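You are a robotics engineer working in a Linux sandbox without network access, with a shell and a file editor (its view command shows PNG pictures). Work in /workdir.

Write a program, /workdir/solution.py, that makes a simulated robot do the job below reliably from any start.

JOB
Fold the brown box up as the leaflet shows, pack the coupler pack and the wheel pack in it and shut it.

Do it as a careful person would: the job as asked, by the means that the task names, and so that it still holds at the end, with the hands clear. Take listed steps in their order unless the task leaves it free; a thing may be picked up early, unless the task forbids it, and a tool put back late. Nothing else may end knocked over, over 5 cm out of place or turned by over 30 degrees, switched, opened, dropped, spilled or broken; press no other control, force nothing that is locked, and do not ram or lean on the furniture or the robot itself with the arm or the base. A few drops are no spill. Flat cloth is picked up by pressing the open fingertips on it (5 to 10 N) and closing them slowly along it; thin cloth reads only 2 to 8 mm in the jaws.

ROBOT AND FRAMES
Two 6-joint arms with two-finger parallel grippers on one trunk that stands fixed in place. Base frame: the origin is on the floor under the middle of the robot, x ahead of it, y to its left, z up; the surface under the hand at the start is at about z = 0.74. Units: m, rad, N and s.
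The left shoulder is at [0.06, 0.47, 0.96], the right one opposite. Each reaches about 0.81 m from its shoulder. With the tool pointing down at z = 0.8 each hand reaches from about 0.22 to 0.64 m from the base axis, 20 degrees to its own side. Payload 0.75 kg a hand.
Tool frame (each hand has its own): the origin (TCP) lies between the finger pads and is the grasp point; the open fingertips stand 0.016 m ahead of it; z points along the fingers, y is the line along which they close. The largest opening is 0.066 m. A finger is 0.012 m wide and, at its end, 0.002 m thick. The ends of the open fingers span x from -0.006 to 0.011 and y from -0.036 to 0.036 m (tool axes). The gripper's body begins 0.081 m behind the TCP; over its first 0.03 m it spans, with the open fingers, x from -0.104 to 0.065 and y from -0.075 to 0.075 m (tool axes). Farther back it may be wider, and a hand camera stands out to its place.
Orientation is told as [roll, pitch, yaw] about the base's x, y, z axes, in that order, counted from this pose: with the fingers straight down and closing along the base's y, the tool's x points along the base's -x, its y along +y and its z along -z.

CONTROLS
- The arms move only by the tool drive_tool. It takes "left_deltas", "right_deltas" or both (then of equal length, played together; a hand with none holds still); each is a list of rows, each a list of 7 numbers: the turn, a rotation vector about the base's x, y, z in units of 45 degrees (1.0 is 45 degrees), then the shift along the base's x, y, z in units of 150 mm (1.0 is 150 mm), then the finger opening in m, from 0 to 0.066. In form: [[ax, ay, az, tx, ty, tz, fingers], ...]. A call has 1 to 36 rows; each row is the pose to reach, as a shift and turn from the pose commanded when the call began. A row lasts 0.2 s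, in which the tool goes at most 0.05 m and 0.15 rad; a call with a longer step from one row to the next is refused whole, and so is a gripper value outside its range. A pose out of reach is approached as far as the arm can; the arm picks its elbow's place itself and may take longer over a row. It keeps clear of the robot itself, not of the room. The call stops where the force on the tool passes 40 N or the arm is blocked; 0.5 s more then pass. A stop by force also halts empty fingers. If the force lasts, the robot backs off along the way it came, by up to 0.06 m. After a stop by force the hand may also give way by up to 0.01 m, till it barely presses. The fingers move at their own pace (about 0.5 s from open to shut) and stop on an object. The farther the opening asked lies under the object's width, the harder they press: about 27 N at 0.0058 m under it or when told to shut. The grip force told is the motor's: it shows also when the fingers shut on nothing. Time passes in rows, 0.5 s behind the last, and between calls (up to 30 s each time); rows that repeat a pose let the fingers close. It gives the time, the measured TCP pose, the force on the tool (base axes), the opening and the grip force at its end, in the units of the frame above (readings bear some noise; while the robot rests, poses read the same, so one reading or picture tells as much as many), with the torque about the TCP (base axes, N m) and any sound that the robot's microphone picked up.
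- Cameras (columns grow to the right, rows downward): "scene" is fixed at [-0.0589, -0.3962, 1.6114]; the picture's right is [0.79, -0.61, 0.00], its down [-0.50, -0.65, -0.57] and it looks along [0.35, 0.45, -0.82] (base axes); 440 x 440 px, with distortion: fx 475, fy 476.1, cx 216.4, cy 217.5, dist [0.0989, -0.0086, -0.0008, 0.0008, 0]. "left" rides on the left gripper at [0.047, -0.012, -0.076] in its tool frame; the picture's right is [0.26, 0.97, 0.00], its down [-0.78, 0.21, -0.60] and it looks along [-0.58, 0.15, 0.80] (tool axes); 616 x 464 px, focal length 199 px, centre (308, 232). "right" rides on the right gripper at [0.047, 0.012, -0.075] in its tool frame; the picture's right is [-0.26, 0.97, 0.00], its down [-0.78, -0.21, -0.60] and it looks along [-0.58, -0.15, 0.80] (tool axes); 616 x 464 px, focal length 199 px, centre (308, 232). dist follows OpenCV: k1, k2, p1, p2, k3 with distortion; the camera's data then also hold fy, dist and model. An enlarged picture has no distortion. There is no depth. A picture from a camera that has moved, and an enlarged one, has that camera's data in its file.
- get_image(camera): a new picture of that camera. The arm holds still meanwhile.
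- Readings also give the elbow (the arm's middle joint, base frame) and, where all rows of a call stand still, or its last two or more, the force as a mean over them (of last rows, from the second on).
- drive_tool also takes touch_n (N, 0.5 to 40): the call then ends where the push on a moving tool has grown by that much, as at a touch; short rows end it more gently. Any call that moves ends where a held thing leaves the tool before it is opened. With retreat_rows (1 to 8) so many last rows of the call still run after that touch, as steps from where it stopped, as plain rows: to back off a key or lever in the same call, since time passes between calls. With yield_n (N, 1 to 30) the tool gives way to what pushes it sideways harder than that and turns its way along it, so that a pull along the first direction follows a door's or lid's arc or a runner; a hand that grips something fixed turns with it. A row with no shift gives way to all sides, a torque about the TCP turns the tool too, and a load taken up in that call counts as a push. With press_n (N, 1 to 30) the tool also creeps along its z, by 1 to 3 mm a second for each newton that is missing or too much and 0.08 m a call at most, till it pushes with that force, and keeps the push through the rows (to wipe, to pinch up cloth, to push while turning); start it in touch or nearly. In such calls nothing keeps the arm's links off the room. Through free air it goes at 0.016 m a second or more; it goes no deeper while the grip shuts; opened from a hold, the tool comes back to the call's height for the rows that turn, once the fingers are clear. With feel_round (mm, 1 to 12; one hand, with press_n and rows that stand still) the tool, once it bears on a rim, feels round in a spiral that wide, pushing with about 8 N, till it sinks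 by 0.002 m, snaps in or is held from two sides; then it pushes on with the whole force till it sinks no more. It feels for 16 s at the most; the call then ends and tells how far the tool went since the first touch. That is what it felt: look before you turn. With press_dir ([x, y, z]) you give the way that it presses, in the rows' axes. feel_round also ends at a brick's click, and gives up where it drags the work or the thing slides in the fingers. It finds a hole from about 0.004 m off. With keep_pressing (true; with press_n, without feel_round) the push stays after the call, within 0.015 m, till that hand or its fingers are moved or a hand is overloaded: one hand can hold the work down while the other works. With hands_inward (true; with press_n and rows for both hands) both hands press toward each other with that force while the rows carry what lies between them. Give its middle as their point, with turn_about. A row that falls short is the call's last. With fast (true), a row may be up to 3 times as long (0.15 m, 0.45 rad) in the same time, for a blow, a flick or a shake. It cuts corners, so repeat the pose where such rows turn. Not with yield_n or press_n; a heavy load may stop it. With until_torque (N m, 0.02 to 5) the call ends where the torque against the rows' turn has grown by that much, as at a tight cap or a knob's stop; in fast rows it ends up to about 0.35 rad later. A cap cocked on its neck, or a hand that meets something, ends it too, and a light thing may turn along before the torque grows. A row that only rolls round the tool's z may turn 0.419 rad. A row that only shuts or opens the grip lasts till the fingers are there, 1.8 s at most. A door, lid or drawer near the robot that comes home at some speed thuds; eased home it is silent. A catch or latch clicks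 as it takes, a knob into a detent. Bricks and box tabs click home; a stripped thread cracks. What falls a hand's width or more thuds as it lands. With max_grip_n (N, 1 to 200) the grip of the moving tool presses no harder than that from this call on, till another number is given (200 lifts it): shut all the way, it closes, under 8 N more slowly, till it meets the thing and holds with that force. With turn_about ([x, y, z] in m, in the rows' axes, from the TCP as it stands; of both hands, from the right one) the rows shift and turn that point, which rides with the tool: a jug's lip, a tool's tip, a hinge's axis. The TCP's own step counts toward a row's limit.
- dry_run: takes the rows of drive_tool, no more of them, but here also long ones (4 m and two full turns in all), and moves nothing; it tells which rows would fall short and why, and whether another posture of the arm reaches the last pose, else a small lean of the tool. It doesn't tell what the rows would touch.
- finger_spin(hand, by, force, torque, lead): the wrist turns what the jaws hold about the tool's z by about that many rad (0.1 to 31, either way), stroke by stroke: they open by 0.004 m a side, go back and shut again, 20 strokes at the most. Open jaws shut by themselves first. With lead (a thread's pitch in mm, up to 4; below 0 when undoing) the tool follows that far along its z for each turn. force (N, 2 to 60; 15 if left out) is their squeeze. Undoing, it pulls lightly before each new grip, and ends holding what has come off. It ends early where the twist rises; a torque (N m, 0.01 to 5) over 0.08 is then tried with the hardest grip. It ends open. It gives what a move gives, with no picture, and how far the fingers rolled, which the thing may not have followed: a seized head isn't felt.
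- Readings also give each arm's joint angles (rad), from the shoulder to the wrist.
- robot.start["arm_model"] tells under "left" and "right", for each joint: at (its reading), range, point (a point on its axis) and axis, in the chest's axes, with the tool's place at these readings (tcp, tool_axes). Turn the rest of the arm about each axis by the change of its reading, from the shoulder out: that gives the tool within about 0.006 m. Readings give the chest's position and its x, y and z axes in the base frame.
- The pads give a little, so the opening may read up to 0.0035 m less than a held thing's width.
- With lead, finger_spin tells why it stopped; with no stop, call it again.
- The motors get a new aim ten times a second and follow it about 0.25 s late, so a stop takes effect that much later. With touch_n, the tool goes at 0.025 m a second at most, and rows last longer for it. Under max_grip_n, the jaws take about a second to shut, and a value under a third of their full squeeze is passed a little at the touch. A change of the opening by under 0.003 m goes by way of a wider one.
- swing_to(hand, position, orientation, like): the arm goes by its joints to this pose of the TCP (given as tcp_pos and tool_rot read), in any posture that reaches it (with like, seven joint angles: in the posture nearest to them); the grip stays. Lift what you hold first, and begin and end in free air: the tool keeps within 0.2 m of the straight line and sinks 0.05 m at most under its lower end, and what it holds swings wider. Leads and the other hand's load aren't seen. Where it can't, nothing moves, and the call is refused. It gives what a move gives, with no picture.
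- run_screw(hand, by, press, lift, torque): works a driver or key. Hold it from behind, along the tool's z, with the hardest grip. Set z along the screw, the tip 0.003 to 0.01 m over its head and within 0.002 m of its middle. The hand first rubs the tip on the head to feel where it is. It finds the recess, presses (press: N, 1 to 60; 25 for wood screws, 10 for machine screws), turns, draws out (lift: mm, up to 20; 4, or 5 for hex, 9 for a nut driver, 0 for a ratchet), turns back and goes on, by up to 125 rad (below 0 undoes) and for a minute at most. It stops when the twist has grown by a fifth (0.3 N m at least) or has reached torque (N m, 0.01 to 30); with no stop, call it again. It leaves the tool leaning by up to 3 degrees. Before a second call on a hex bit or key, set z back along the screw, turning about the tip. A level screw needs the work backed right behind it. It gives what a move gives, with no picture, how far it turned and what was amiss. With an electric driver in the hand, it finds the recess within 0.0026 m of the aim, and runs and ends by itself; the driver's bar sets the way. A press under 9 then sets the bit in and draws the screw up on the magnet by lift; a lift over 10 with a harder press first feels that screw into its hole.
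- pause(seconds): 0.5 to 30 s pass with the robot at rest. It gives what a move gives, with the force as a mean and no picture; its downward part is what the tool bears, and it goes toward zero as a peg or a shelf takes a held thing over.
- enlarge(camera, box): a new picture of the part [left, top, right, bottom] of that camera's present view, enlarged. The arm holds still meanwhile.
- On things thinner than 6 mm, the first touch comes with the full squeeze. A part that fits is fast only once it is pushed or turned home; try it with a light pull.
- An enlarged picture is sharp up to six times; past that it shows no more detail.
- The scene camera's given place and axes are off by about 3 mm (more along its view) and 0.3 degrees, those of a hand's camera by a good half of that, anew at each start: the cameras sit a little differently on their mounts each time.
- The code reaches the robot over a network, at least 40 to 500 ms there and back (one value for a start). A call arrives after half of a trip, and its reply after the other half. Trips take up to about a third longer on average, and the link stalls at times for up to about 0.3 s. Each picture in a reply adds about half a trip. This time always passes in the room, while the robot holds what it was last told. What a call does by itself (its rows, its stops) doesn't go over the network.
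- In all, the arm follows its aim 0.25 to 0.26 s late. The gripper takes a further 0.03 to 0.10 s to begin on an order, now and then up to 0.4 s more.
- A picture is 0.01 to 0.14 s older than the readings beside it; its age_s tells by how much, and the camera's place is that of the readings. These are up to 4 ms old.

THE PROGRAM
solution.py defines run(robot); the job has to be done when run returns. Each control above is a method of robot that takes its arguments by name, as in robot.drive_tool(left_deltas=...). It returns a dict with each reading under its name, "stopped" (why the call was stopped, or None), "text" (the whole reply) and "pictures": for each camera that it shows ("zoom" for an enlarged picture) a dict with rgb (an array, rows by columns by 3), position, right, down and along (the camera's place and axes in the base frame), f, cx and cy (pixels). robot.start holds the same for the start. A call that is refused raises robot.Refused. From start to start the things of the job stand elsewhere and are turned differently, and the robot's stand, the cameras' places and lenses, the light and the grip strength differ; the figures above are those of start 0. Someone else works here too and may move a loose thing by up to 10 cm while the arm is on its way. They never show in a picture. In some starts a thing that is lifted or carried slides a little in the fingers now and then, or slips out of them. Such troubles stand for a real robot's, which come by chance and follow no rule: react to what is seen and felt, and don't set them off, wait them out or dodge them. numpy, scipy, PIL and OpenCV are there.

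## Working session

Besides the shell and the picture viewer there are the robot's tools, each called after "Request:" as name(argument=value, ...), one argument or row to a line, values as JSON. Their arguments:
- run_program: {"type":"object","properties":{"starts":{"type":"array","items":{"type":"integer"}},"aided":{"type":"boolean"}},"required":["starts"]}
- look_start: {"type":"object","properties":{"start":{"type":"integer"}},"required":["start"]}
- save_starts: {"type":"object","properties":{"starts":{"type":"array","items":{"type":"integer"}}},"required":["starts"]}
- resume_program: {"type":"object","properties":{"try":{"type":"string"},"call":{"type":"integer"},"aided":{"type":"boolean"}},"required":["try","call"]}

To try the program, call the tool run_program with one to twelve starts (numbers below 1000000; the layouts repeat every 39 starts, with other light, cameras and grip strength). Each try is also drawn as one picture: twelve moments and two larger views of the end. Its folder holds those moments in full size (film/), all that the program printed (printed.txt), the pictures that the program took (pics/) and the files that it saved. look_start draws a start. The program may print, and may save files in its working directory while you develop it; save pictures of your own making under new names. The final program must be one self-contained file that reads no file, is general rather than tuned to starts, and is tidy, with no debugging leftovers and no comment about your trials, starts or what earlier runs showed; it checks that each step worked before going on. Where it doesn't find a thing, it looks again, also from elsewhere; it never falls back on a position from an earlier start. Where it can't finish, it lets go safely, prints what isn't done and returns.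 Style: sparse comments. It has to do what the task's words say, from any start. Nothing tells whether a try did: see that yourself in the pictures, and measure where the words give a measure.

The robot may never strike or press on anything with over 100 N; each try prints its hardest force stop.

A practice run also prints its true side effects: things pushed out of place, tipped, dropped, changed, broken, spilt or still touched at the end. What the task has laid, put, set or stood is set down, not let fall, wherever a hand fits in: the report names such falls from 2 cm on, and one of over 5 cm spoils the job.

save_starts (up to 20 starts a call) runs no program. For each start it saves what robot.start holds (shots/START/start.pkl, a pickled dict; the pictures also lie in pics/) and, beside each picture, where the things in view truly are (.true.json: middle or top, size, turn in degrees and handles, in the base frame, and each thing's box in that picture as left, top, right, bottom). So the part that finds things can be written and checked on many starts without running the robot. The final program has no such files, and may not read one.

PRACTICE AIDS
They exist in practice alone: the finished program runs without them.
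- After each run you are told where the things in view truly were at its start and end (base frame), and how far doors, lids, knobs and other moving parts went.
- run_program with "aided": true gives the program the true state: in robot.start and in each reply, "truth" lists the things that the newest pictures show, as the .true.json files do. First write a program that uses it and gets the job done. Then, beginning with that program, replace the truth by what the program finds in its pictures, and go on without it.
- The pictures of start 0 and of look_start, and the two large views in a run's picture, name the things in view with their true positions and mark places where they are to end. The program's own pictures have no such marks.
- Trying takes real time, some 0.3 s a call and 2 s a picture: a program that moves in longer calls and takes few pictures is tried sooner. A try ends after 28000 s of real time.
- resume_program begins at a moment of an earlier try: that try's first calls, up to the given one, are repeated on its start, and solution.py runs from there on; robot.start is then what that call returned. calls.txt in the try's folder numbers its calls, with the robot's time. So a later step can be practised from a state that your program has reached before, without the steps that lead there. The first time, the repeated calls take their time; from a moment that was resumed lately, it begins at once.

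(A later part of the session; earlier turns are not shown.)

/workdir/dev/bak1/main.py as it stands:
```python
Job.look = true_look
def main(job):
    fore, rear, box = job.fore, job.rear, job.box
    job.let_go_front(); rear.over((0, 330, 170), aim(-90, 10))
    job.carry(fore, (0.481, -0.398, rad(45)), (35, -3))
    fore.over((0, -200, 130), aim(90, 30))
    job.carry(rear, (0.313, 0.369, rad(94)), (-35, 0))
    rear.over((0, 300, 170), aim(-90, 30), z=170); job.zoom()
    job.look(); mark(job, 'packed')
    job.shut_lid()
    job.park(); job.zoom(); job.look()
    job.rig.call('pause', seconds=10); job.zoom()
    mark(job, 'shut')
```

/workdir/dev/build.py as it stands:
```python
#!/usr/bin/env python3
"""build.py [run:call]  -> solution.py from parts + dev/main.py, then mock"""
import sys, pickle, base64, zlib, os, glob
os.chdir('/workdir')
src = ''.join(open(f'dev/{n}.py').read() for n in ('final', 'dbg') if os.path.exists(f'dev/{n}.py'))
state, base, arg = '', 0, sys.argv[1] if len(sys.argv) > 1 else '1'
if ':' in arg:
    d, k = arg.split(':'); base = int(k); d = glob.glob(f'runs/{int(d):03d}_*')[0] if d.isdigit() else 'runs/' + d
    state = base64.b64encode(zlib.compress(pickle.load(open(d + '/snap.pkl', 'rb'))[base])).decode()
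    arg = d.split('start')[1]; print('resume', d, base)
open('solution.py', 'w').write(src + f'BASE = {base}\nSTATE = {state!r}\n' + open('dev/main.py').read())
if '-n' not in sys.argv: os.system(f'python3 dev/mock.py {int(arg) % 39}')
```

```bash
cd /workdir; sed -n 1,402p dev/final.py
```

```text
"""Fold the brown box as the leaflet shows, pack the two packs in it and shut it."""
import re
from contextlib import suppress
from itertools import product

import cv2
import numpy as np
from scipy.optimize import least_squares
from scipy.spatial.transform import Rotation

SIDES = ('left', 'right')
SIGN = {'left': 1.0, 'right': -1.0}
X, Y, Z = np.eye(3)
DOWN = np.diag([-1.0, 1.0, -1.0])
MM = 1e-3
OPEN = 0.066
TABLE = 0.74
rad, deg, norm = np.radians, np.degrees, np.linalg.norm

# The arms: links, joint limits, and how far the joints give under weight, friction and load.
AXES = (Z, Y, Y, Z, Y, Z)
LINKS = np.array([[0, 0, 0], [0.0595, 0, 0.3], [0, 0, 0.2], [0, 0, 0.1], [0, 0, 0.1048], [0, 0, 0.095]])
UPPER, FORE, HAND, KINK = np.hypot(0.0595, 0.3), 0.3, 0.1998, np.arctan2(0.0595, 0.3)
LOW = np.array([-3.0, -1.75, 0.52, -3.0, -1.78, -3.0])
HIGH = np.array([3.0, 1.2, 2.95, 3.0, 2.15, 3.0])
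TIP = np.array([0.004, 0, 0.016])
SAG = np.array([0, 3.95, 2.5, 5.0, 10.0, 0]) * 1e-3
STICK = np.array([3.0, 7.0, 4.0, 4.5, 4.5, 3.0]) * 1e-3
STICK_LOAD = np.array([0, 1.9, 1.6, 0, 3.5, 0]) * 1e-3
SOFT = np.array([6.0, 3.8, 4.4, 25.0, 25.0, 25.0]) * 1e-3

# What is calibrated for each arm: joint offsets, joint flex, the shoulder's shift and the camera's turn.
OFFSET, FLEX, SHIFT, SQUINT = slice(0, 6), slice(6, 12), slice(12, 15), slice(15, 18)
NOMINAL = np.eye(18)[8] * 0.004
SPREAD = np.array([15, 10, 15, 50, 35, 50, 1, 1, 2, 4, 3, 1, 5, 5, 2, 3, 3, 3]) * 1e-3


class Trouble(Exception):
    pass


def turn(axis, a):
    x, y, z = axis
    K = np.array([[0, -z, y], [z, 0, -x], [-y, x, 0]])
    return np.eye(3) + np.sin(a) * K + (1 - np.cos(a)) * K @ K


def exp(v):
    a = norm(v)
    return turn(np.asarray(v) / a, a) if a > 1e-12 else np.eye(3)


def log(R):
    return Rotation.from_matrix(R).as_rotvec()


def wrap(a):
    return (a + np.pi) % (2 * np.pi) - np.pi


def aim(heading, lean, roll=0.0):
    """Tool axes for fingers leaning from straight down toward a heading; degrees."""
    return turn(Z, rad(heading)) @ turn(Y, rad(-lean)) @ turn(Z, rad(roll)) @ DOWN


def shoulder(side):
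    return np.array([0.06, 0.47 * SIGN[side], 0.96])


def chain(side, q):
    p, R, points, axes = shoulder(side), np.eye(3), [], []
    for axis, a, link in zip(AXES, q, LINKS):
        points.append(p)
        axes.append(R @ axis)
        R = R @ turn(axis, a)
        p = p + R @ link
    return p, R, np.array(points), np.array(axes)


def gravity(side, q):
    _, R, P, A = chain(side, q)
    mass = np.array([0, 0.8, 0.32, 0.41, 0.12, 0.65])
    at = np.array([P[0], (P[1] + 2 * P[2]) / 3, *(P[2:5] + P[3:]) / 2, P[5] - 0.01 * R[:, 0]])
    lever = np.cumsum((mass[:, None] * at)[::-1], 0)[::-1] - np.cumsum(mass[::-1])[::-1, None] * P
    return 9.81 * (A[:, 1] * lever[:, 0] - A[:, 0] * lever[:, 1])


def postures(side, p, R):
    w = p - HAND * R[:, 2] - shoulder(side)
    c = (w @ w - UPPER ** 2 - FORE ** 2) / (2 * UPPER * FORE)
    if abs(c) > 1:
        return []
    bend = np.arccos(c)
    waist = np.arctan2(w[1], w[0])
    lift = np.arctan2(np.hypot(w[0], w[1]), w[2]) - np.arctan2(FORE * np.sin(bend), UPPER + FORE * c)
    M = (turn(Z, waist) @ turn(Y, lift + bend)).T @ R
    a, b, c = np.arctan2(M[1, 2], M[0, 2]), np.arccos(np.clip(M[2, 2], -1, 1)), np.arctan2(M[2, 1], -M[2, 0])
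    wrists = (a, b, c), (wrap(a + np.pi), -b, wrap(c + np.pi))
    both = [np.array([waist, lift - KINK, bend + KINK, *wrist]) for wrist in wrists]
    return [q for q in both if np.all(q > LOW) and np.all(q < HIGH)]


class Arm:
    """One arm: its calibration, what it was last told, and the rows queued for it."""

    def __init__(self, side, reply):
        self.side = side
        self.model, self.mount = NOMINAL, np.zeros(3)
        self.read(reply)
        self.rest()
        self.told, self.way = (self.q, OPEN), np.zeros(6)
        self.forget()

    def rest(self):
        """At the start and after a stop, the command is the one that keeps the arm where it is."""
        self.sent = chain(self.side, self.q - 0.8 * SAG * gravity(self.side, self.q))[:2]

    def forget(self):
        self.told = self.goal, self.grip = self.q, self.told[1]
        self.rows, self.force = [], np.zeros(3)

    def read(self, reply):
        m = -SIGN[self.side]
        self.q = np.delete(reply[self.side + '_joint angles'], 2) * [m, 1, 1, m, 1, m]
        self.width = reply[self.side + '_width']

    def carries(self):
        return self.told[1] == 0 and self.width > 12 * MM

    def unread(self, q):
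        return self.model[OFFSET] + self.model[FLEX] * gravity(self.side, q)

    def pose(self, q=None):
        """True place of the point between the fingertips, and the tool's axes."""
        q = self.q if q is None else q
        p, R = chain(self.side, q + self.unread(q))[:2]
        return p + self.model[SHIFT] + R @ TIP, R

    def trim(self):
        """After a free move: what is left over shows how far the command is from where it was thought."""
        (p, R), (p0, R0) = chain(self.side, self.q)[:2], chain(self.side, self.goal)[:2]
        share = 0.5 if norm(p - p0) < 0.008 else 1.0
        self.sent = self.sent[0] + share * (p - p0), exp(share * log(R @ R0.T)) @ self.sent[1]

    def options(self, p, R):
        return [q - self.unread(q) for q in postures(self.side, p - R @ TIP - self.model[SHIFT], R)]

    def solve(self, p, R, bend=0):
        found = [q for q in self.options(p, R) if q[4] * bend >= 0]
        if not found:
            raise Trouble(f'the {self.side} hand cannot reach {np.round(p, 3)}')
        return min(found, key=lambda q: norm(q - self.goal))

    def add(self, q):
        self.rows.append((q, self.grip, self.force))
        self.goal = q

    def hold(self, n=1, grip=None, force=None):
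        self.grip = self.grip if grip is None else grip
        self.force = self.force if force is None else np.array(force, float)
        for _ in range(n):
            self.add(self.goal)
        return self

    def line(self, p, R, step):
        p0, R0 = self.pose(self.goal)
        spin = np.zeros(3) if R is None else log(R @ R0.T)
        n = int(max(norm(p - p0) / step, norm(spin) / 0.12)) + 1
        for t in np.arange(1, n + 1) / n:
            self.add(self.solve(p0 + (p - p0) * t, exp(spin * t) @ R0))
        return self

    def swing(self, p, R):
        q0, q1 = self.goal, self.solve(p, R, 1)
        n = int(np.max(abs(q1 - q0) / [0.07, 0.07, 0.09, 0.2, 0.12, 0.25])) + 1
        for t in np.arange(1, n + 1) / n:
            self.add(q0 + (q1 - q0) * t)
        return self

    def orders(self):
        """Poses to command for the queued rows, led by the joints' sag and friction."""
        out, last = [], self.told[0]
        for q, grip, force in self.rows:
            self.way = np.clip(self.way + (q - last) / 0.002, -1, 1)
            last = q
            g = gravity(self.side, q)
            p, R, P, A = chain(self.side, q)
            push = SOFT * (np.cross(A, p + R @ TIP - P) @ force)
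            out.append((*chain(self.side, q - SAG * g + self.way * (STICK + STICK_LOAD * abs(g)) + push)[:2], grip))
        self.rows = []
        return out


def in_short_steps(last, rows):
    out = []
    for row in rows:
        moves = [(new[0] - old[0], log(new[1] @ old[1].T)) for new, old in zip(row, last)]
        n = int(max(max(norm(d) / 0.049, norm(w) / 0.148) for d, w in moves)) + 1
        for t in np.arange(1, n + 1) / n:
            out.append([(old[0] + d * t, exp(w * t) @ old[1], new[2]) for (d, w), old, new in zip(moves, last, row)])
        last = row
    return out


class Rig:
    def __init__(self, robot):
        self.robot = robot
        self.arms = [Arm(s, robot.start) for s in SIDES]
        self.clicks = 0

    def call(self, name, **args):
        reply = getattr(self.robot, name)(**args)
        self.clicks += reply['text'].count('click')
        if 'left_tcp_pos' in reply:
            for arm in self.arms:
                arm.read(reply)
        return reply

    def sync(self):
        n = max(len(arm.rows) for arm in self.arms)
        for arm in self.arms:
            arm.hold(n - len(arm.rows))

    def go(self):
        """Play the queued rows of both arms; False if they were stopped, other than by card shifting in the jaws."""
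        self.sync()
        carrying = any(arm.carries() for arm in self.arms)
        rows, slips = list(zip(*[arm.orders() for arm in self.arms])), 0
        while rows:
            rows, args = in_short_steps([arm.sent for arm in self.arms], rows), {}
            for arm, part in zip(self.arms, zip(*rows[:36])):
                p0, R0 = arm.sent
                args[arm.side + '_deltas'] = [np.r_[log(R @ R0.T) / rad(45), (p - p0) / 0.15, grip].tolist()
                                              for p, R, grip in part]
                arm.sent, arm.told = part[-1][:2], (arm.goal, part[-1][2])
            reply, played = self.call('drive_tool', **args), 36
            if reply['stopped'] or 'out of reach' in reply['text']:
                for arm in self.arms:
                    arm.rest()
                slip, slips = re.search(r'row (\d+).*left the tool', reply['text']), slips + 1
                if not slip or slips > 5 or carrying:
                    for arm in self.arms:
                        arm.forget()
                    return False
                played = int(slip[1]) - 1
            rows = rows[played:]
        return True


# The blank's creases, in mm from the middle of its floor.
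SIDE_U, EAR_V, FRONT_V, BACK_V, LID_V, WING_U, FLAP_V = 96.6, 65.7, -69.2, 69.1, 120.1, 92.0, 248.1


def both_halves(half):
    return half + [(-u, v) for u, v in half[::-1]]


def cut_blank():
    """name: (parent, point on the crease, outward direction, outline); mm, v toward the lid."""
    panels = {
        'floor': (None, (0, BACK_V), (0, -1), both_halves([(SIDE_U, FRONT_V), (SIDE_U, BACK_V)])),
        'front': ('floor', (0, FRONT_V), (0, -1), both_halves([(97.5, -120.2), (97.5, FRONT_V)])),
        'top': ('front', (0, -120.2), (0, -1), both_halves([(93.2, -126.9), (93.5, -120.2)])),
        'inner': ('top', (0, -126.9), (0, -1),
                  both_halves([(37, -174), (37, -177), (70, -177), (70, -174), (91, -174), (93.2, -126.9)])),
        'back': (None, (0, BACK_V), (0, 1), both_halves([(96.3, BACK_V), (96.3, LID_V)])),
        'lid': ('back', (0, LID_V), (0, 1), both_halves([(WING_U, LID_V), (WING_U, FLAP_V)])),
        'flap': ('lid', (0, FLAP_V), (0, 1), both_halves([(86.5, FLAP_V), (75, 290)])),
    }
    for s, name in ((1, 'far'), (-1, 'near')):
        def flip(points, e=1):
            return [(s * u, e * v) for u, v in points][::s * e]
        panels[name + ' side'] = ('floor', (s * SIDE_U, 0), (s, 0),
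                                  flip([(SIDE_U, -EAR_V), (146.8, -EAR_V), (146.8, EAR_V), (SIDE_U, EAR_V)]))
        for e, end in ((-1, ' front ear'), (1, ' back ear')):
            panels[name + end] = (name + ' side', (0, e * EAR_V), (0, e),
                                  flip([(99.5, EAR_V), (145, EAR_V), (145, 104), (135.5, 124), (99.5, 124)], e))
        wing = [(WING_U, 127), (104, 131), (118, 144), (134.5, 173), (134.5, 224), (WING_U, 241)]
        panels[name + ' wing'] = ('lid', (s * WING_U, 0), (s, 0), flip(wing))
    return panels


PANELS = cut_blank()
CORNERS = [np.array([(*p, z) for p in panel[3] for z in (0, 3)]) * MM for panel in PANELS.values()]
FLANK = {1: 'far', -1: 'near'}


class Box:
    """Where the box lies and how far each crease is bent. Its u axis always points away from the robot."""

    def __init__(self, x, y, yaw, mirror):
        self.place, self.mirror = np.array([x, y, yaw], float), mirror
        self.angle = dict.fromkeys(PANELS, 0.0)

    def axes(self):
        return turn(Z, self.place[2]) * [1, self.mirror, 1]

    def world(self, p):
        return np.asarray(p) * MM @ self.axes().T + [*self.place[:2], TABLE]

    def local(self, p):
        return (np.asarray(p) - [*self.place[:2], TABLE]) @ self.axes() / MM

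    def tool(self, R):
        return self.axes() @ R * [1, self.mirror, 1]

    def frames(self, bent=()):
        out, angle = {None: (np.eye(3), np.zeros(3))}, {**self.angle, **dict(bent)}
        for name, (parent, at, way, _) in PANELS.items():
            R0, t0 = out[parent]
            R, at = turn((way[1], -way[0], 0), rad(angle[name])), np.array([*at, 1.5])
            out[name] = R0 @ R, t0 + R0 @ (at - R @ at)
        return out

    def placed(self):
        R, t = zip(*list(self.frames().values())[1:])
        return self.axes() @ R, self.world(t)

    def slabs(self):
        return [corners @ R.T + t for corners, R, t in zip(CORNERS, *self.placed())]

    def moved(self, place, bent=()):
        box = Box(*place, self.mirror)
        box.angle = {**self.angle, **dict(bent)}
        return box

    def top(self):
        return (max(slab[:, 2].max() for slab in self.slabs()) - TABLE) / MM

    def clasp(self, name, spot, heading, roll, bent=()):
        """The pose of a hand that has a panel between its jaws; spot and heading as on the flat blank."""
        R, t = self.frames(bent)[name]
        return R @ [*spot, 1.5] + t, R @ aim(heading, 90, roll)


class Hand:
    """An arm steered in the box's frame, in mm."""

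    def __init__(self, arm, box):
        self.arm, self.box = arm, box

    def pose(self, planned=False):
        p, R = self.arm.pose(self.arm.goal if planned else None)
        return self.box.local(p), self.box.axes().T @ R * [1, self.box.mirror, 1]

    def error(self):
        return self.pose()[0] - self.pose(True)[0]

    def follows(self, path):
        """Whether the arm can pass through these poses without changing posture."""
        try:
            q = np.array([self.arm.solve(self.box.world(p), self.box.tool(R), 1) for p, R in path])
        except Trouble:
            return False
        return np.all(abs(np.diff(q, axis=0)) < 3) and np.all(abs(q[:, 5]) < 2.85)

    def hold(self, n=1, grip=None, force=None):
        grip = grip if grip is None else min(grip * MM, OPEN)
        self.arm.hold(n, grip, force if force is None else self.box.axes() @ force)
        return self

    def line(self, p, R=None, step=20, grip=None, force=None):
        self.hold(0, grip, force)
        self.arm.line(self.box.world(p), R if R is None else self.box.tool(R), step * MM)
        return self

    def shift(self, by, **how):
        return self.line(self.pose(True)[0] + by, **how)

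    def trace(self, path, **how):
        for p, R in path:
            self.line(p, R, **how)
        return self

    def back(self, by):
        return self.shift(-by * self.pose(True)[1][:, 2])

    def rise(self, z=85):
        p = self.hold(0, force=(0, 0, 0)).pose(True)[0]
        with suppress(Trouble):
            if p[2] < z - 3:
                self.line([p[0], p[1], z])
        return self

    def over(self, p, R, grip=None, z=85):
        """Travel above the work to a point over p."""
        self.rise(z).hold(0, grip)
        self.arm.swing(self.box.world([p[0], p[1], max(z, p[2])]), self.box.tool(R))
        return self

    def press(self, p, R, force=18, grip=0):
        p = np.array(p, float)
        return self.over(p, R, grip).line(p + 10 * Z).line(p, step=4).hold(1, force=-force * Z)

    def landed(self):
        """Take the place at which the fingers came to rest as the planned one; tells the difference."""
        by = self.error()
        self.arm.goal = self.arm.solve(self.arm.pose()[0], self.arm.pose(self.arm.goal)[1])
        self.arm.told = self.arm.goal, self.arm.grip
        return by
```

```bash
cd /workdir; sed -n 755,1130p dev/final.py
```

```text
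def tipped(R, out, angle):
    """Tool axes turned the way a panel that points along `out` turns as it folds."""
    return turn(np.cross(out, Z), rad(angle)) @ R


def polar(out, angle, r):
    return r * (out * np.cos(rad(angle)) + Z * np.sin(rad(angle)))


def ear(s, e):
    return FLANK[s] + (' front ear' if e < 0 else ' back ear')


def on_strip(front, over, r=47.1):
    """A point of the inner wall, from the foot of the front wall."""
    return polar(-Y, front, 51) + polar(-Y, front + over / 2, 6.7) + polar(-Y, front + over, r)


def tilt(axes):
    return deg(np.arccos(min(abs(axes[2, 2]), 1)))


def levelling(axes):
    """The turn, of 35 degrees at most, that brings a pack nearest to lying flat."""
    return turn(unit(np.cross(axes[:, 2] * np.copysign(1, axes[2, 2]), Z) + 1e-9 * X), rad(min(tilt(axes), 35)))


def between(points, step):
    points = np.array(points, float)
    return np.vstack([np.linspace(a, b, int(np.max(abs(b - a)) / step) + 2)[1:] for a, b in zip(points, points[1:])])


class Job:
    def __init__(self, robot):
        self.rig = Rig(robot)
        self.take_sides(Box(0.36, 0, 0, 1))
        self.views, self.spots, self.edge, self.leaflet, self.finished = [], {}, None, None, set()

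    def take_sides(self, box):
        self.box, self.angle = box, box.angle
        self.hands = self.rear, self.fore = [Hand(arm, box) for arm in self.rig.arms[::box.mirror]]

    def go(self):
        if not self.rig.go():
            raise Trouble('a hand was stopped on its way')

    def picture(self, arm=None):
        self.go()
        camera = arm.side if arm else 'scene'
        return View(self.rig.call('get_image', camera=camera)['pictures'][camera], arm)

    def view_from(self, poses):
        """A picture of each hand from each of these poses, which the left hand takes in mirror image."""
        views, middle = [], np.clip(self.box.world(55 * Y)[1], -0.06, 0.06)
        for p, *how in poses:
            for arm in self.rig.arms:
                Hand(arm, Box(0.36, middle, 0, -SIGN[arm.side])).over(p, aim(*how), 66, z=max(self.box.top() + 30, 85))
            self.go()
            for arm in self.rig.arms:
                arm.trim()
                views.append(self.picture(arm))
        return views

    def stand_aside(self, arm):
        Hand(arm, Box(0.33, 0, 0, -SIGN[arm.side])).over((0, -400, 260), aim(70, 0), 66, z=200)

    def overview(self):
        for arm in self.rig.arms:
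            self.stand_aside(arm)
        return self.picture()

    def survey(self):
        """Find the blank, and use its outline to calibrate both arms."""
        scene = View(self.rig.robot.start['pictures']['scene'])
        for attempt in range(3):
            guesses = guess_blank([scene])
            self.take_sides(guesses[0])
            self.views = self.view_from([(p + 20 * attempt * Z, *how) for p, *how in SURVEY[::-1]])
            for arm in self.rig.arms:
                arm.mount = measure_mount([view for view in self.views if view.arm is arm])
            for box in guesses + guess_blank(self.views):
                if calibrate(self.views, box, self.rig.arms):
                    self.take_sides(box)
                    self.edge, self.leaflet = find_edge(self.views), find_leaflet(self.views)
                    self.spots = {name: find_pack(self.views, name) for name in PACKS}
                    return
            scene = self.overview()
        raise Trouble('the blank was not found')

    def look(self, *names):
        """Measure where the box is and how far the named creases are bent; failing that, whether it has tipped."""
        self.views, self.angle['floor'] = [], 0
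        for pose in SURVEY[:3]:
            self.views += self.view_from([pose])
            for view in self.views:
                view.skip_floor(self.edge + 0.01)
            if any(track(self.views, self.box, free) for free in (names, sorted({'floor', *LID, *names}))):
                return
        raise Trouble('the box was lost from sight')

    def let_go(self):
        """Break off whatever the hands were doing: set a held pack down, open, and back away."""
        for hand in self.hands:
            hand.arm.forget()
        for hand in self.hands:
            if hand.arm.grip == 0 and hand.arm.width > 0.04:
                with suppress(Trouble):
                    hand.line([*hand.pose()[0][:2], 7], step=8)
                self.rig.go()
            hand.hold(2).hold(3, grip=hand.arm.width / MM + 18)
            with suppress(Trouble):
                hand.back(70)
            self.rig.go()
            hand.arm.trim()

    def achieve(self, what, done, act, names=(), tries=6):
        for attempt in range(tries):
            if done():
                return
            try:
                act(attempt)
                self.go()
            except Trouble as trouble:
                print(f'While trying to {what}: {trouble}.')
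                self.let_go()
            self.look(*names)
        if not done():
            raise Trouble(f'could not {what}')

    def place_for(self, s, y=-0.01):
        """Where the box should lie for work on its far side (1), its near side (-1) or the rest (0)."""
        m = self.box.mirror
        at_front, at_floor, at_lid = np.interp(m * np.array([-0.12, 0, 0.2]), self.leaflet[:, 1], self.leaflet[:, 0])
        if s > 0:
            x, yaw = min(0.362, at_front - 0.19, at_floor - 0.19), 0
        elif s < 0:
            x = max(0.404, self.edge + 0.172)
            yaw = np.clip((x + 0.14 - at_lid) / 0.19, 0, 0.2)
        else:
            x, yaw = np.clip(min(at_floor, at_lid) - 0.18, 0.362, 0.368), -0.05
        return np.array([x, m * y, m * yaw])

    def lies_at(self, place, within):
        return norm((self.box.place - place) * [1, 1, 0.12]) < within * MM

    def drag(self, place, holds):
        old = self.box.place
        for t in np.linspace(0, 1, int(norm((place - old) * [1, 1, 0.2]) / 0.008) + 2):
            self.box.place = old + (place - old) * t
            for hand, p, R in holds:
                hand.line(p, R)

    def slide(self, place):
        """Press on both ends of the blank and slide it over the table."""
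        def act(_):
            holds = []
            for hand, v, heading in ((self.fore, -100, 90), (self.rear, 180, -90)):
                u = np.clip((0.36 - self.box.world(v * Y)[0]) / MM, -45, 45)
                holds.append((hand, (u, v, 5), aim(heading, 20)))
                hand.press(*holds[-1][1:], force=8)
            self.go()
            lag = np.array([0.004, 0.004, 0.025])
            self.drag(place + np.clip(place - self.box.place, -lag, lag), holds)
        self.achieve('slide the blank into reach', lambda: self.lies_at(place, 12), act)

    def raise_side(self, s, push):
        """Press one fingertip on a side's free edge, carry it up and bend the side well past upright."""
        out, hand, name = s * X, self.fore, FLANK[s] + ' side'
        angle, R = max(self.angle[name], 0), tipped(aim(90, 12 + 10 * s), out, -7)
        centre = np.array([s * SIDE_U, -20, 0]) - polar(out, -7, 33)
        under = np.clip(50 * np.sin(rad(angle)), 0, 11)

        def tip(a):
            if a < 90:
                return centre + polar(out, a, 50.2) - np.interp(a, [50, 85], [under, 11]) * Z
            return centre + polar(out, a, 39)
        self.rear.press((-s * 45, 35, 7), aim(-90, 30, 180), 20, grip=53 + 13 * s)
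        self.go()
        start = tip(angle) + 8 * out
        hand.over(start, R, 66).line(start + 14 * Z).line(start + 2 * Z, step=4)
        if under < 10:
            hand.hold(1, force=-3 * Z)
            self.go()
            centre += hand.landed() * Z + 2 * Z
            hand.line(tip(angle), step=3, force=-2 * out - 2 * Z)
            hand.hold(2, force=-5 * out - 2 * Z).hold(2, force=-push * out - 8 * Z)
            self.go()
            centre += hand.landed()
            for angle in np.linspace(angle, 30, 10)[1:]:
                hand.line(tip(angle), force=-push * out)
            self.go()
            if hand.error() @ out < -8:
                return
        for a in np.linspace(angle, 152, 15)[1:]:
            inward = np.interp(a, [30, 80], [push * (under < 10), 0])
            hand.line(tip(a), force=polar(out, a + 90, 1 + a / 45) - inward * out)
        hand.hold(1, force=polar(out, 235, 9))
        self.go()
        if hand.error()[2] < 0:
            return
        self.rig.call('pause', seconds=10)
        hand.line(tip(110), force=(0, 0, 0)).line(tip(70)).rise()
        self.angle.update({name: 90, ear(s, -1): -22, ear(s, 1): -22})

    def fold_side(self, s):
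        def act(attempt):
            self.slide(self.place_for(s, -0.025 if s > 0 else -0.01))
            self.raise_side(s, (6.5, 6.5, 8, 5)[attempt % 4])
        name = FLANK[s] + ' side'
        self.achieve('fold up the ' + name, lambda: self.angle[name] > 80, act, [name, ear(s, -1), ear(s, 1)], tries=16)

    def take(self, name, p, R, thickness=(1, 5)):
        self.fore.over(p, R, 36).line(p)
        self.go()
        self.fore.hold(3, grip=0)
        self.pinched(self.fore, name, *thickness)

    def centre(self, place, closely):
        """Take the box by its near side and bring it to this place."""
        def act(_):
            p, R = (-SIDE_U, -10, 14), aim(90, 3)
            self.stand_aside(self.rear.arm)
            self.take('near side', p, R)
            self.drag(place, [(self.fore, p, R)])
            self.go()
            self.fore.hold(2, grip=30).rise()
        limits = iter((8 if closely else 15, 15, 15))
        self.achieve('bring the box into reach', lambda: self.lies_at(place, next(limits, 20)), act)

    def turn_ear(self, s, e):
        """Pinch an ear from above and bend it well inward, lifting it clear of the floor."""
        hand, name, end, height = self.fore if e < 0 else self.rear, ear(s, e), 147 + 4 * e, 26

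        def at(a, lift=3):
            hinge = [s * SIDE_U, e * EAR_V, height + lift * np.sin(rad(a))]
            return hinge + turn(Z, rad(a * s * e)) @ Y * 34 * e, aim(heading + a * s * e, 0)
        for least, heading in product((-10, 10), (-90 * e, 90 * e)):
            sweep = np.linspace(max(self.angle[name], least), end, 17)
            if hand.follows(map(at, sweep)):
                break
        p, R = at(sweep[0], 0)
        now = at(self.angle[name], 0)[0] + 40 * np.cos(rad(self.angle[FLANK[s] + ' side'])) * s * X
        hand.over(now, R, 60).line(now).line(p)
        self.go()
        hand.hold(3, grip=0)
        self.pinched(hand, name, 1, 5)
        height, self.angle[name] = hand.pose()[0][2], 55
        hand.trace(map(at, sweep))
        self.pinched(hand, name, 1, 5)
        self.rig.call('pause', seconds=6)
        hand.trace(map(at, np.linspace(end, 88, 7))).hold(2, grip=30).rise()
        self.angle[name] = 87

    def pinched(self, hand, name, thinnest, thickest):
        self.go()
        if not thinnest < hand.arm.width / MM < thickest:
            raise Trouble(f'the {name} is not between the fingers')

    def fold_ear(self, s, e):
        def act(attempt):
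            self.centre(self.place_for(0, 0.002) if s > 0 else self.place_for(s), attempt > 0)
            other = self.rear if e < 0 else self.fore
            other.press((0, 190, 5) if e < 0 else (0, -150, 5), aim(90 * e, 30), 14, grip=66)
            self.go()
            self.turn_ear(s, e)
        name = ear(s, e)
        self.achieve('turn in the ' + name, lambda: self.angle[name] >= 70, act, [name, FLANK[s] + ' side'])

    def rock(self):
        """Hold the box by an ear and tip it over its front crease, so that the front wall stays a little raised."""
        hinge, p, R = FRONT_V * Y, np.array([64, -EAR_V - 2, 16]), aim(90, 0, -90)
        self.stand_aside(self.rear.arm)
        self.take('ear', p, R)
        path = [(hinge + tipped(p - hinge, Y, a), tipped(R, Y, a)) for a in np.linspace(0, 46, 10)]
        self.fore.trace(path).hold(5)
        self.go()
        self.fore.trace(path[::-1])
        self.go()
        self.fore.hold(2, grip=30).rise()
        self.angle['front'] = 15

    def roll_front(self):
        """Raise the front wall with one finger, roll the inner wall over the ears and squeeze it in."""
        hand = self.fore
        now = np.array([self.angle['front'], self.angle['top'] + self.angle['inner']])

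        def at(tip, lean, width=66):
            return FRONT_V * Y + tip + polar(-Y, -lean, width / 2), aim(90, lean, -90)

        def behind(front, over):
            if now[1] > 70:
                return at(polar(-Y, front - 2, 51) + polar(Y, min(30, 90 - front) - 90, 11), 30, -66)
            tip = on_strip(front, over, 36) - np.interp(front + over, [30, 90], [13, 0]) * Z
            return at(np.maximum(tip, [0, -200, 4]), np.interp(front + over, [50, 130], [0, 22]))
        self.rear.press((0, 44, 7), aim(-90, 34, 180), grip=20)
        self.go()
        p, R = behind(*now)
        hand.over(p - 32 * Y, R, 66, z=110).line(p - 32 * Y)
        for front, over in between([now, np.maximum(now, (50, 15)), np.maximum(now, (80, 50)), (92, 75), (92, 92)], 6):
            hand.line(*behind(front, over), force=polar(-Y, max(front + over * (now[1] <= 70) + 70, 170), 2.5))
        self.go()
        self.angle.update(front=90, top=76, inner=103)
        for w, z, lean, width, push in STRADDLE[int(now[1] <= 70):]:
            hand.line(*at(w * Y + z * Z, lean, width), step=4, grip=width, force=-push * Z)
            self.go()
        self.rear.hold(1, force=-5 * Z)
        self.squeeze_front()

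    def squeeze_front(self):
        """Pinch the double wall at its foot, then wipe down it with a loose grip so that the tabs find their slots."""
        hand = self.fore
        for _ in range(4):
            gap = hand.arm.width / MM
            hand.hold(2, grip=max(gap, 24))
            for _ in range(2):
                hand.shift(min(5 - hand.pose()[0][2], 0) * Z)
                self.go()
            hand.shift((8 - gap) / 2 * Y, grip=0).hold(3)
            self.go()
            if hand.arm.width < 9.5 * MM:
                break
        self.pinched(hand, 'front wall', 6, 10)
        hand.landed()
        hand.hold(2, grip=7.5).shift(-3 * Z, step=2, force=-13 * Z).hold(2)
        self.go()
        hand.landed()
        hand.hold(2, force=(0, 0, 0)).shift(4 * Z, grip=26).hold(1).rise(70)
        self.go()

    def seat_tabs(self):
        """Press on the ridge of the double wall over each tab. Until both have clicked, squeeze it and press again."""
        for again in range(3):
            if again:
                self.take('front wall', (0, FRONT_V + 5, 8), aim(90, 0, -90), (6, 18))
                self.squeeze_front()
            for u in (45, -45):
                self.fore.press((u, FRONT_V + 6, 58), aim(90, 0), 20, grip=40)
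                self.go()
            if self.rig.clicks >= 2:
                break
        else:
            print('The tabs were pressed in, but not heard to click.')
        self.finished.add('tabs')

    def fold_front(self):
        def rolled():
            return self.angle['front'] > 75 and self.angle['top'] + self.angle['inner'] > 140

        def act(attempt):
            if rolled():
                return self.seat_tabs()
            self.finished.discard('tabs')
            self.centre(self.place_for(0), attempt > 2)
            if on_strip(self.angle['front'], self.angle['top'] + self.angle['inner'])[2] < 14:
                return self.rock()
            self.roll_front()
        self.achieve('lock the front wall', lambda: rolled() and 'tabs' in self.finished, act,
                     ['front', 'top', 'inner'], tries=12)

    def hold_front(self, place):
        p, R = (0, FRONT_V + 3.3, 16), aim(90, 0, -90)
        self.take('front wall', p, R, (6, 12))
        if not self.lies_at(place, 10):
            self.drag(place, [(self.fore, p, R)])
        self.fore.hold(1, force=-8 * Z)
        self.rig.sync()

    def let_go_front(self):
        self.rig.sync()
        self.fore.hold(2, force=(0, 0, 0))
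        self.go()
        self.fore.hold(2, grip=26).rise()

    def raise_back(self):
```

```bash
cd /workdir; cat dev/dbg.py; python3 dev/build.py 082_start1057:96 -n
```

```text
import sys, pickle, time, traceback, base64, zlib, io
np.set_printoptions(precision=1, suppress=True, linewidth=200)
LOG, TRUTH, NOTES, SNAP = [], {}, [], {}
TN = {'far side': 'right side', 'near side': 'left side', 'far front ear': 'right front ear', 'near front ear': 'left front ear', 'far back ear': 'right back ear', 'near back ear': 'left back ear', 'front': 'front wall', 'top': 'wall top', 'inner': 'inner wall', 'back': 'back wall', 'lid': 'lid', 'far wing': 'right lid wing', 'near wing': 'left lid wing', 'flap': 'lid flap'}
SHORT = {k: ''.join(w[0] for w in k.split()) if ' ' in k else k for k in TN}
LAST = {}
JOB = []
def say(*a):
    NOTES.append(' '.join(str(x) for x in a))
def true_box(T):
    b = T.get('brown box')
    if not b: return None
    m = 1 if abs(b['yaw']) < 90 else -1
    box = Box(*b['centre'][:2], wrap(rad(b['yaw'] + 90 - 90 * m)), m)
    box.seen = set(); A, Bw = [np.array([0, 0, 1.5])], [b['centre']]
    ts = {}
    for k, n in TN.items():
        if m < 0: n = n.replace('right', '#').replace('left', 'right').replace('#', 'left')
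        t = TRUTH.get('brown box ' + n)
        if t: box.angle[k] = t['now']
        if 'brown box ' + n in T: box.seen.add(k); ts[k] = t
    for sg, n in FLANK.items():
        for e in (-1, 1):
            if ear(sg, e) in ts and n + ' side' not in ts:
                p = box.local(ts[ear(sg, e)]['pivot']); box.angle[n + ' side'] = deg(np.arctan2(p[2] - 1.5, sg * p[0] - SIDE_U)); box.seen.add(n + ' side')
    F = box.frames()
    for k, t in ts.items():
        if 'ear' not in k and (PANELS[k][0] in ('floor', None) or PANELS[k][0] in ts):
            R, o = F[PANELS[k][0]]; A.append(R @ [PANELS[k][1][0], 184.1 if 'wing' in k else PANELS[k][1][1], 1.5] + o); Bw.append(t['pivot'])
    if len(A) > 3 and not b['tilt']:
        a, w = box.world(A)[:, :2], np.array(Bw)[:, :2]; a0, w0 = a - a.mean(0), w - w.mean(0)
        box.place[2] += np.clip((a0[:, 0] * w0[:, 1] - a0[:, 1] * w0[:, 0]).sum() / (a0 ** 2).sum(), -0.009, 0.009)
        box.place[:2] += np.clip((w - box.world(A)[:, :2]).mean(0), -0.0005, 0.0005)
    box.tilt = b['tilt']
    return box
def truth_line(reply):
    T = {t['name']: t for t in reply.get('truth', [])}
    TRUTH.update(T)
    b = true_box(T)
    if not b: return ''
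    LAST['box'] = b
    ch = [k for k in TN if k in b.seen and abs(b.angle[k] - LAST.get(k, 0)) > 1.2]
    LAST.update({k: b.angle[k] for k in ch})
    return f"{b.place[0] * 1000:.0f} {b.place[1] * 1000:.0f} {deg(b.place[2]):.1f} " + (f't{b.tilt} ' if b.tilt else '') + ' '.join(f'{SHORT[k]}={b.angle[k]:.0f}' for k in ch)
_call = Rig.call
def call(self, name, **args):
    r = _call(self, name, **args)
    slim = dict(r, pictures={c: {k: v for k, v in p.items() if k != 'rgb'} for c, p in r['pictures'].items()})
    LOG.append((name, args, slim, {a.side: {k: v for k, v in vars(a).items() if k != 'rows'} for a in self.arms}))
    odd = [l[:130] for l in r['text'].split('\n') if not l.startswith(('left_', 'right_', 'chest', 'clock', 'taken', 'stops so far')) and 'joints allow' not in l]
    f = lambda v: ','.join(f'{x:.0f}' for x in v)
    st = [x.name for x in traceback.extract_stack()]
    if r['pictures']:
        t = truth_line(r)
        if 'view_from' not in st: say(' ', len(LOG) + BASE, 'pic', args['camera'][0], t)
    elif odd or name != 'pause' and 'view_from' not in st and len(args.get('left_deltas', args.get('right_deltas', []))) < 36:
        say(len(LOG) + BASE, f"t{r.get('clock'):.0f}", [x for x in st if x not in ('go', 'call', 'peek', 'pinched', 'picture')][-1], *[f"{a.side[0]}: e {f((a.pose()[0] - a.pose(a.goal)[0]) * 1000)} F {f(r[a.side + '_wrist_force'])} w{a.width * 1000:.1f}/{r[a.side + '_grasp_force']:.0f}" + (' BRANCH' if abs(a.q - a.goal).max() > 0.6 else '') for a in self.arms if a.side + '_deltas' in args and (abs(np.array(args[a.side + '_deltas'])[:, :6]).max() > 1e-6 or len(LOG) > 1 and LOG[-2][3][a.side]['told'][1] != a.told[1])], *[('!! ' if 'click' not in o else '** ') + o for o in odd])
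    LAST['clock'] = r.get('clock', LAST.get('clock', 0))
    return r
Rig.call = call
def snapshot(job):
    d = {k: v for k, v in vars(job).items() if k not in ('rig', 'views')}
    SNAP[len(LOG) + BASE] = pickle.dumps(([vars(a) for a in job.rig.arms], job.rig.clicks, vars(job.box), {k: v for k, v in d.items() if k not in ('box', 'fore', 'rear', 'hands', 'angle')}, {k: v for k, v in LAST.items() if k != 'box'}, TRUTH))
def peek(self, hand):
    self.go()
    if PEEK: self.rig.call('get_image', camera=hand.arm.side if hand else 'scene')
Job.peek = peek
LOOKS, SAID = [], {}
def fresh(n, a, t):
    old = SAID.get(n, (0, 0))
    if abs(a - old[0]) > 5 or abs((t or 0) - old[1]) > 5: SAID[n] = a, t or 0; return True
def report(self, what, names, before):
    t = LAST.get('box'); b = self.box
    LOOKS.append((len(LOG), len(self.views), names, before, (b.place.copy(), dict(b.angle)), b.mirror, t and (t.place, t.angle)))
    e = (b.place - (t.place if t else 0)) * [1000, 1000, 57.3]
    say('##', what, len(LOG) + BASE, f"t{LAST['clock']:.0f} at {b.place[0] * 1000:.0f} {b.place[1] * 1000:.0f} {deg(b.place[2]):.1f}" + (f" err {e[0]:.1f} {e[1]:.1f} {e[2]:.1f}" if t else '') + f" q{agreement(self.views, b):.2f}/{len(self.views)}",
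        *[w for w in [f"{SHORT[n]}={b.angle[n]:.0f}" + (f"({t.angle[n]:.0f})" if t and abs(t.angle[n] - b.angle[n]) > 3.5 else '') for n in TN if fresh(n, b.angle[n], t and t.angle[n])]])
    snapshot(self)
_look, _survey = Job.look, Job.survey
def look(self, *names):
    before = self.box.place.copy(), dict(self.box.angle)
    try: _look(self, *names)
    finally: report(self, 'look', names, before)
def survey(self):
    try: _survey(self)
    finally: report(self, 'survey', (), None)
    say('## edge', round(self.edge, 3), 'leaflet', (self.leaflet.ravel() * 1000).round(), [v if v is None else (v[:2] * 1000).round() for v in self.spots.values()])
Job.look, Job.survey = look, survey
_locate = Job.locate
def locate(self, name, attempt):
    def true():
        t = TRUTH[name]; b = LAST['box']
        return f"true {b.local(t['centre']).round()} yaw {t['yaw'] % 180:.0f} tilt {t['tilt']}"
    try: hand, c, A = _locate(self, name, attempt)
    except Trouble:
        if name in TRUTH: say('== lost', name[0], true())
        raise
    if name in TRUTH: say('==', len(LOG) + BASE, name[0], self.box.local(c).round(), f"yaw {deg(np.arctan2(A[1, 0], A[0, 0])) % 180:.0f} tilt {tilt(A):.0f}", true())
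    return hand, c, A
Job.locate = locate
SLIPS = {}
_carry = Job.carry
def carry(self, name, hand, middle, axes, to):
    if not SLIPS.get(name) or to[2] < 2 or abs(self.box.local(middle)[1]) < abs(SLIPS[name][0]) + 30: return _carry(self, name, hand, middle, axes, to)
    v = SLIPS[name].pop(0); say('== SLIP at', v)
    def trace(path, **how):
        k = int(np.argmin([abs(p[1] - v) for p, R in path]))
        Hand.trace(hand, path[:k + 1], **how); hand.hold(0, grip=56); Hand.trace(hand, path[k + 1:k + 3], **how)
        self.go(); raise Trouble('test slip')
    hand.trace = trace
    try: _carry(self, name, hand, middle, axes, to)
    finally: del hand.trace
Job.carry = carry
def print(*a): say('!!', *a)
def zoom(job, p=(0, 30, 30), r=0.2):
    job.go()
    c = job.scene; d = job.box.world(p) - c['position']; z = d @ c['along']
    u, v, k = c['cx'] + c['f'] * (d @ c['right']) / z, c['cy'] + c['f'] * (d @ c['down']) / z, c['f'] * r / z
    job.rig.call('enlarge', camera='scene', box=[int(max(0, u - k)), int(max(0, v - k)), int(min(440, u + k)), int(min(440, v + k))])
Job.zoom = zoom
def run(robot):
    if STATE:
        job = Job.__new__(Job); rig = job.rig = Rig.__new__(Rig); rig.robot = robot
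        arms, rig.clicks, box, rest, last, truth = pickle.loads(zlib.decompress(base64.b64decode(STATE)))
        rig.arms = [Arm.__new__(Arm) for _ in arms]
        for a, d in zip(rig.arms, arms): vars(a).update(d)
        b = Box(0, 0, 0, 1); vars(b).update(box); job.take_sides(b); vars(job).update(rest); LAST.update(last); TRUTH.update(truth)
    else:
        job = Job(robot); truth_line(robot.start)
        job.scene = {k: v for k, v in robot.start['pictures']['scene'].items() if k != 'rgb'}
    JOB.append(job)
    try:
        main(job); say('## DONE')
    except Exception as e:
        tb = traceback.extract_tb(e.__traceback__)
        say('!! Traceback', ' '.join(f'{f.name}:{f.lineno}' for f in tb), '|', repr(e))
    pickle.dump(LOG, open('log.pkl', 'wb')); pickle.dump(SNAP, open('snap.pkl', 'wb')); pickle.dump(LOOKS, open('looks.pkl', 'wb'))
    open('notes.txt', 'w').write('\n'.join(NOTES) + '\n')
resume runs/082_start1057 96
```

Request:
resume_program(
  try="082_start1057",
  call=96,
  aided=true,
)

```text
start 1057: the program ran to its end; ended at 221 s after 0 calls; force stops 0; side effects: none; picture: runs/083_start1057/film.png
truly, at the start (base frame, m): brown box middle [0.399, 0.007, 0.741], turned -23.0 degrees; coupler pack middle [0.347, 0.333, 0.748], turned 90.0 degrees; brown box inside top [0.399, 0.009, 0.743], turned -23.0 degrees; wheel pack middle [0.423, -0.285, 0.748], turned -15.0 degrees; brown box inner wall middle [0.34, -0.133, 0.741], turned to -0.0 degrees (shut 90.0, open 0.0); brown box wall top middle [0.351, -0.107, 0.741], turned to -0.0 degrees (shut 90.0, open 0.0); brown box front wall middle [0.362, -0.08, 0.741], turned to -0.0 degrees (shut 90.0, open 0.0); brown box right front ear middle [0.474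, -0.128, 0.741], turned to -0.0 degrees (shut 90.0, open 0.0); brown box right side middle [0.511, -0.04, 0.741], turned to 0.0 degrees (shut 90.0, open 0.0); brown box left back ear middle [0.323, 0.141, 0.741], turned to 0.0 degrees (shut 90.0, open 0.0); brown box left front ear middle [0.249, -0.033, 0.741], turned to -0.0 degrees (shut 90.0, open 0.0); brown box left side middle [0.286, 0.055, 0.741], turned to 0.0 degrees (shut 90.0, open 0.0); brown box left lid wing middle [0.369, 0.223, 0.741], turned to 0.0 degrees (shut 90.0, open 0.0); brown box back wall middle [0.435, 0.094, 0.741], turned to -0.0 degrees (shut 90.0, open 0.0); brown box lid middle [0.47, 0.177, 0.741], turned to -0.0 degrees (shut 90.0, open 0.0); brown box right back ear middle [0.548, 0.047, 0.741], turned to 0.0 degrees (shut 90.0, open 0.0)
truly, at the end (base frame, m): brown box middle [0.41, -0.007, 0.742], turned 0.0 degrees; coupler pack middle [0.346, 0.35, 0.748], turned 67.0 degrees; brown box inside top [0.41, -0.006, 0.743], turned 0.0 degrees; wheel pack middle [0.423, -0.285, 0.748], turned -15.0 degrees; brown box wall top middle [0.409, -0.131, 0.742], turned to 0.5 degrees (shut 90.0, open 0.0); brown box inner wall middle [0.409, -0.159, 0.742], turned to 0.0 degrees (shut 90.0, open 0.0); brown box lid flap middle [0.411, 0.262, 0.742], turned to 0.2 degrees (shut 90.0, open 0.0); brown box front wall middle [0.41, -0.102, 0.742], turned to -0.0 degrees (shut 90.0, open 0.0); brown box lid middle [0.411, 0.177, 0.741], turned to 0.0 degrees (shut 90.0, open 0.0); brown box left lid wing middle [0.3, 0.18, 0.742], turned to 0.3 degrees (shut 90.0, open 0.0); brown box left front ear middle [0.288, -0.102, 0.742], turned to 0.0 degrees (shut 90.0, open 0.0); brown box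 right front ear middle [0.516, -0.101, 0.767], turned to -18.4 degrees (shut 90.0, open 0.0); brown box back wall middle [0.41, 0.087, 0.742], turned to -0.1 degrees (shut 90.0, open 0.0); brown box left side middle [0.288, -0.007, 0.742], turned to 0.1 degrees (shut 90.0, open 0.0); brown box right side middle [0.507, -0.008, 0.767], turned to 88.2 degrees (shut 90.0, open 0.0); brown box left back ear middle [0.288, 0.087, 0.742], turned to 0.2 degrees (shut 90.0, open 0.0)
truly, parts that move: brown box inner wall turns from 90 (shut) to 0 (open) degrees: -0 at the start, -0 to -0 on the way, 0 at the end; brown box wall top turns from 90 (shut) to 0 (open) degrees: -0 at the start, -0 to 0.5 on the way, 0.5 at the end; brown box front wall turns from 90 (shut) to 0 (open) degrees: -0 at the start, -0.1 to 0.2 on the way, -0 at the end; brown box right front ear turns from 90 (shut) to 0 (open) degrees: -0 at the start, -41.9 to -0 on the way, -18.4 at the end; brown box right side turns from 90 (shut) to 0 (open) degrees: 0 at the start, 0 to 150.3 on the way, 88.2 at the end; brown box left back ear turns from 90 (shut) to 0 (open) degrees: 0 at the start, 0 to 0.2 on the way, 0.2 at the end; brown box left front ear turns from 90 (shut) to 0 (open) degrees: -0 at the start, -0 to 0.1 on the way, 0 at the end; brown box left side turns from 90 (shut) to 0 (open) degrees: 0 at the start, 0 to 0.2 on the way, 0.1 at the end
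```

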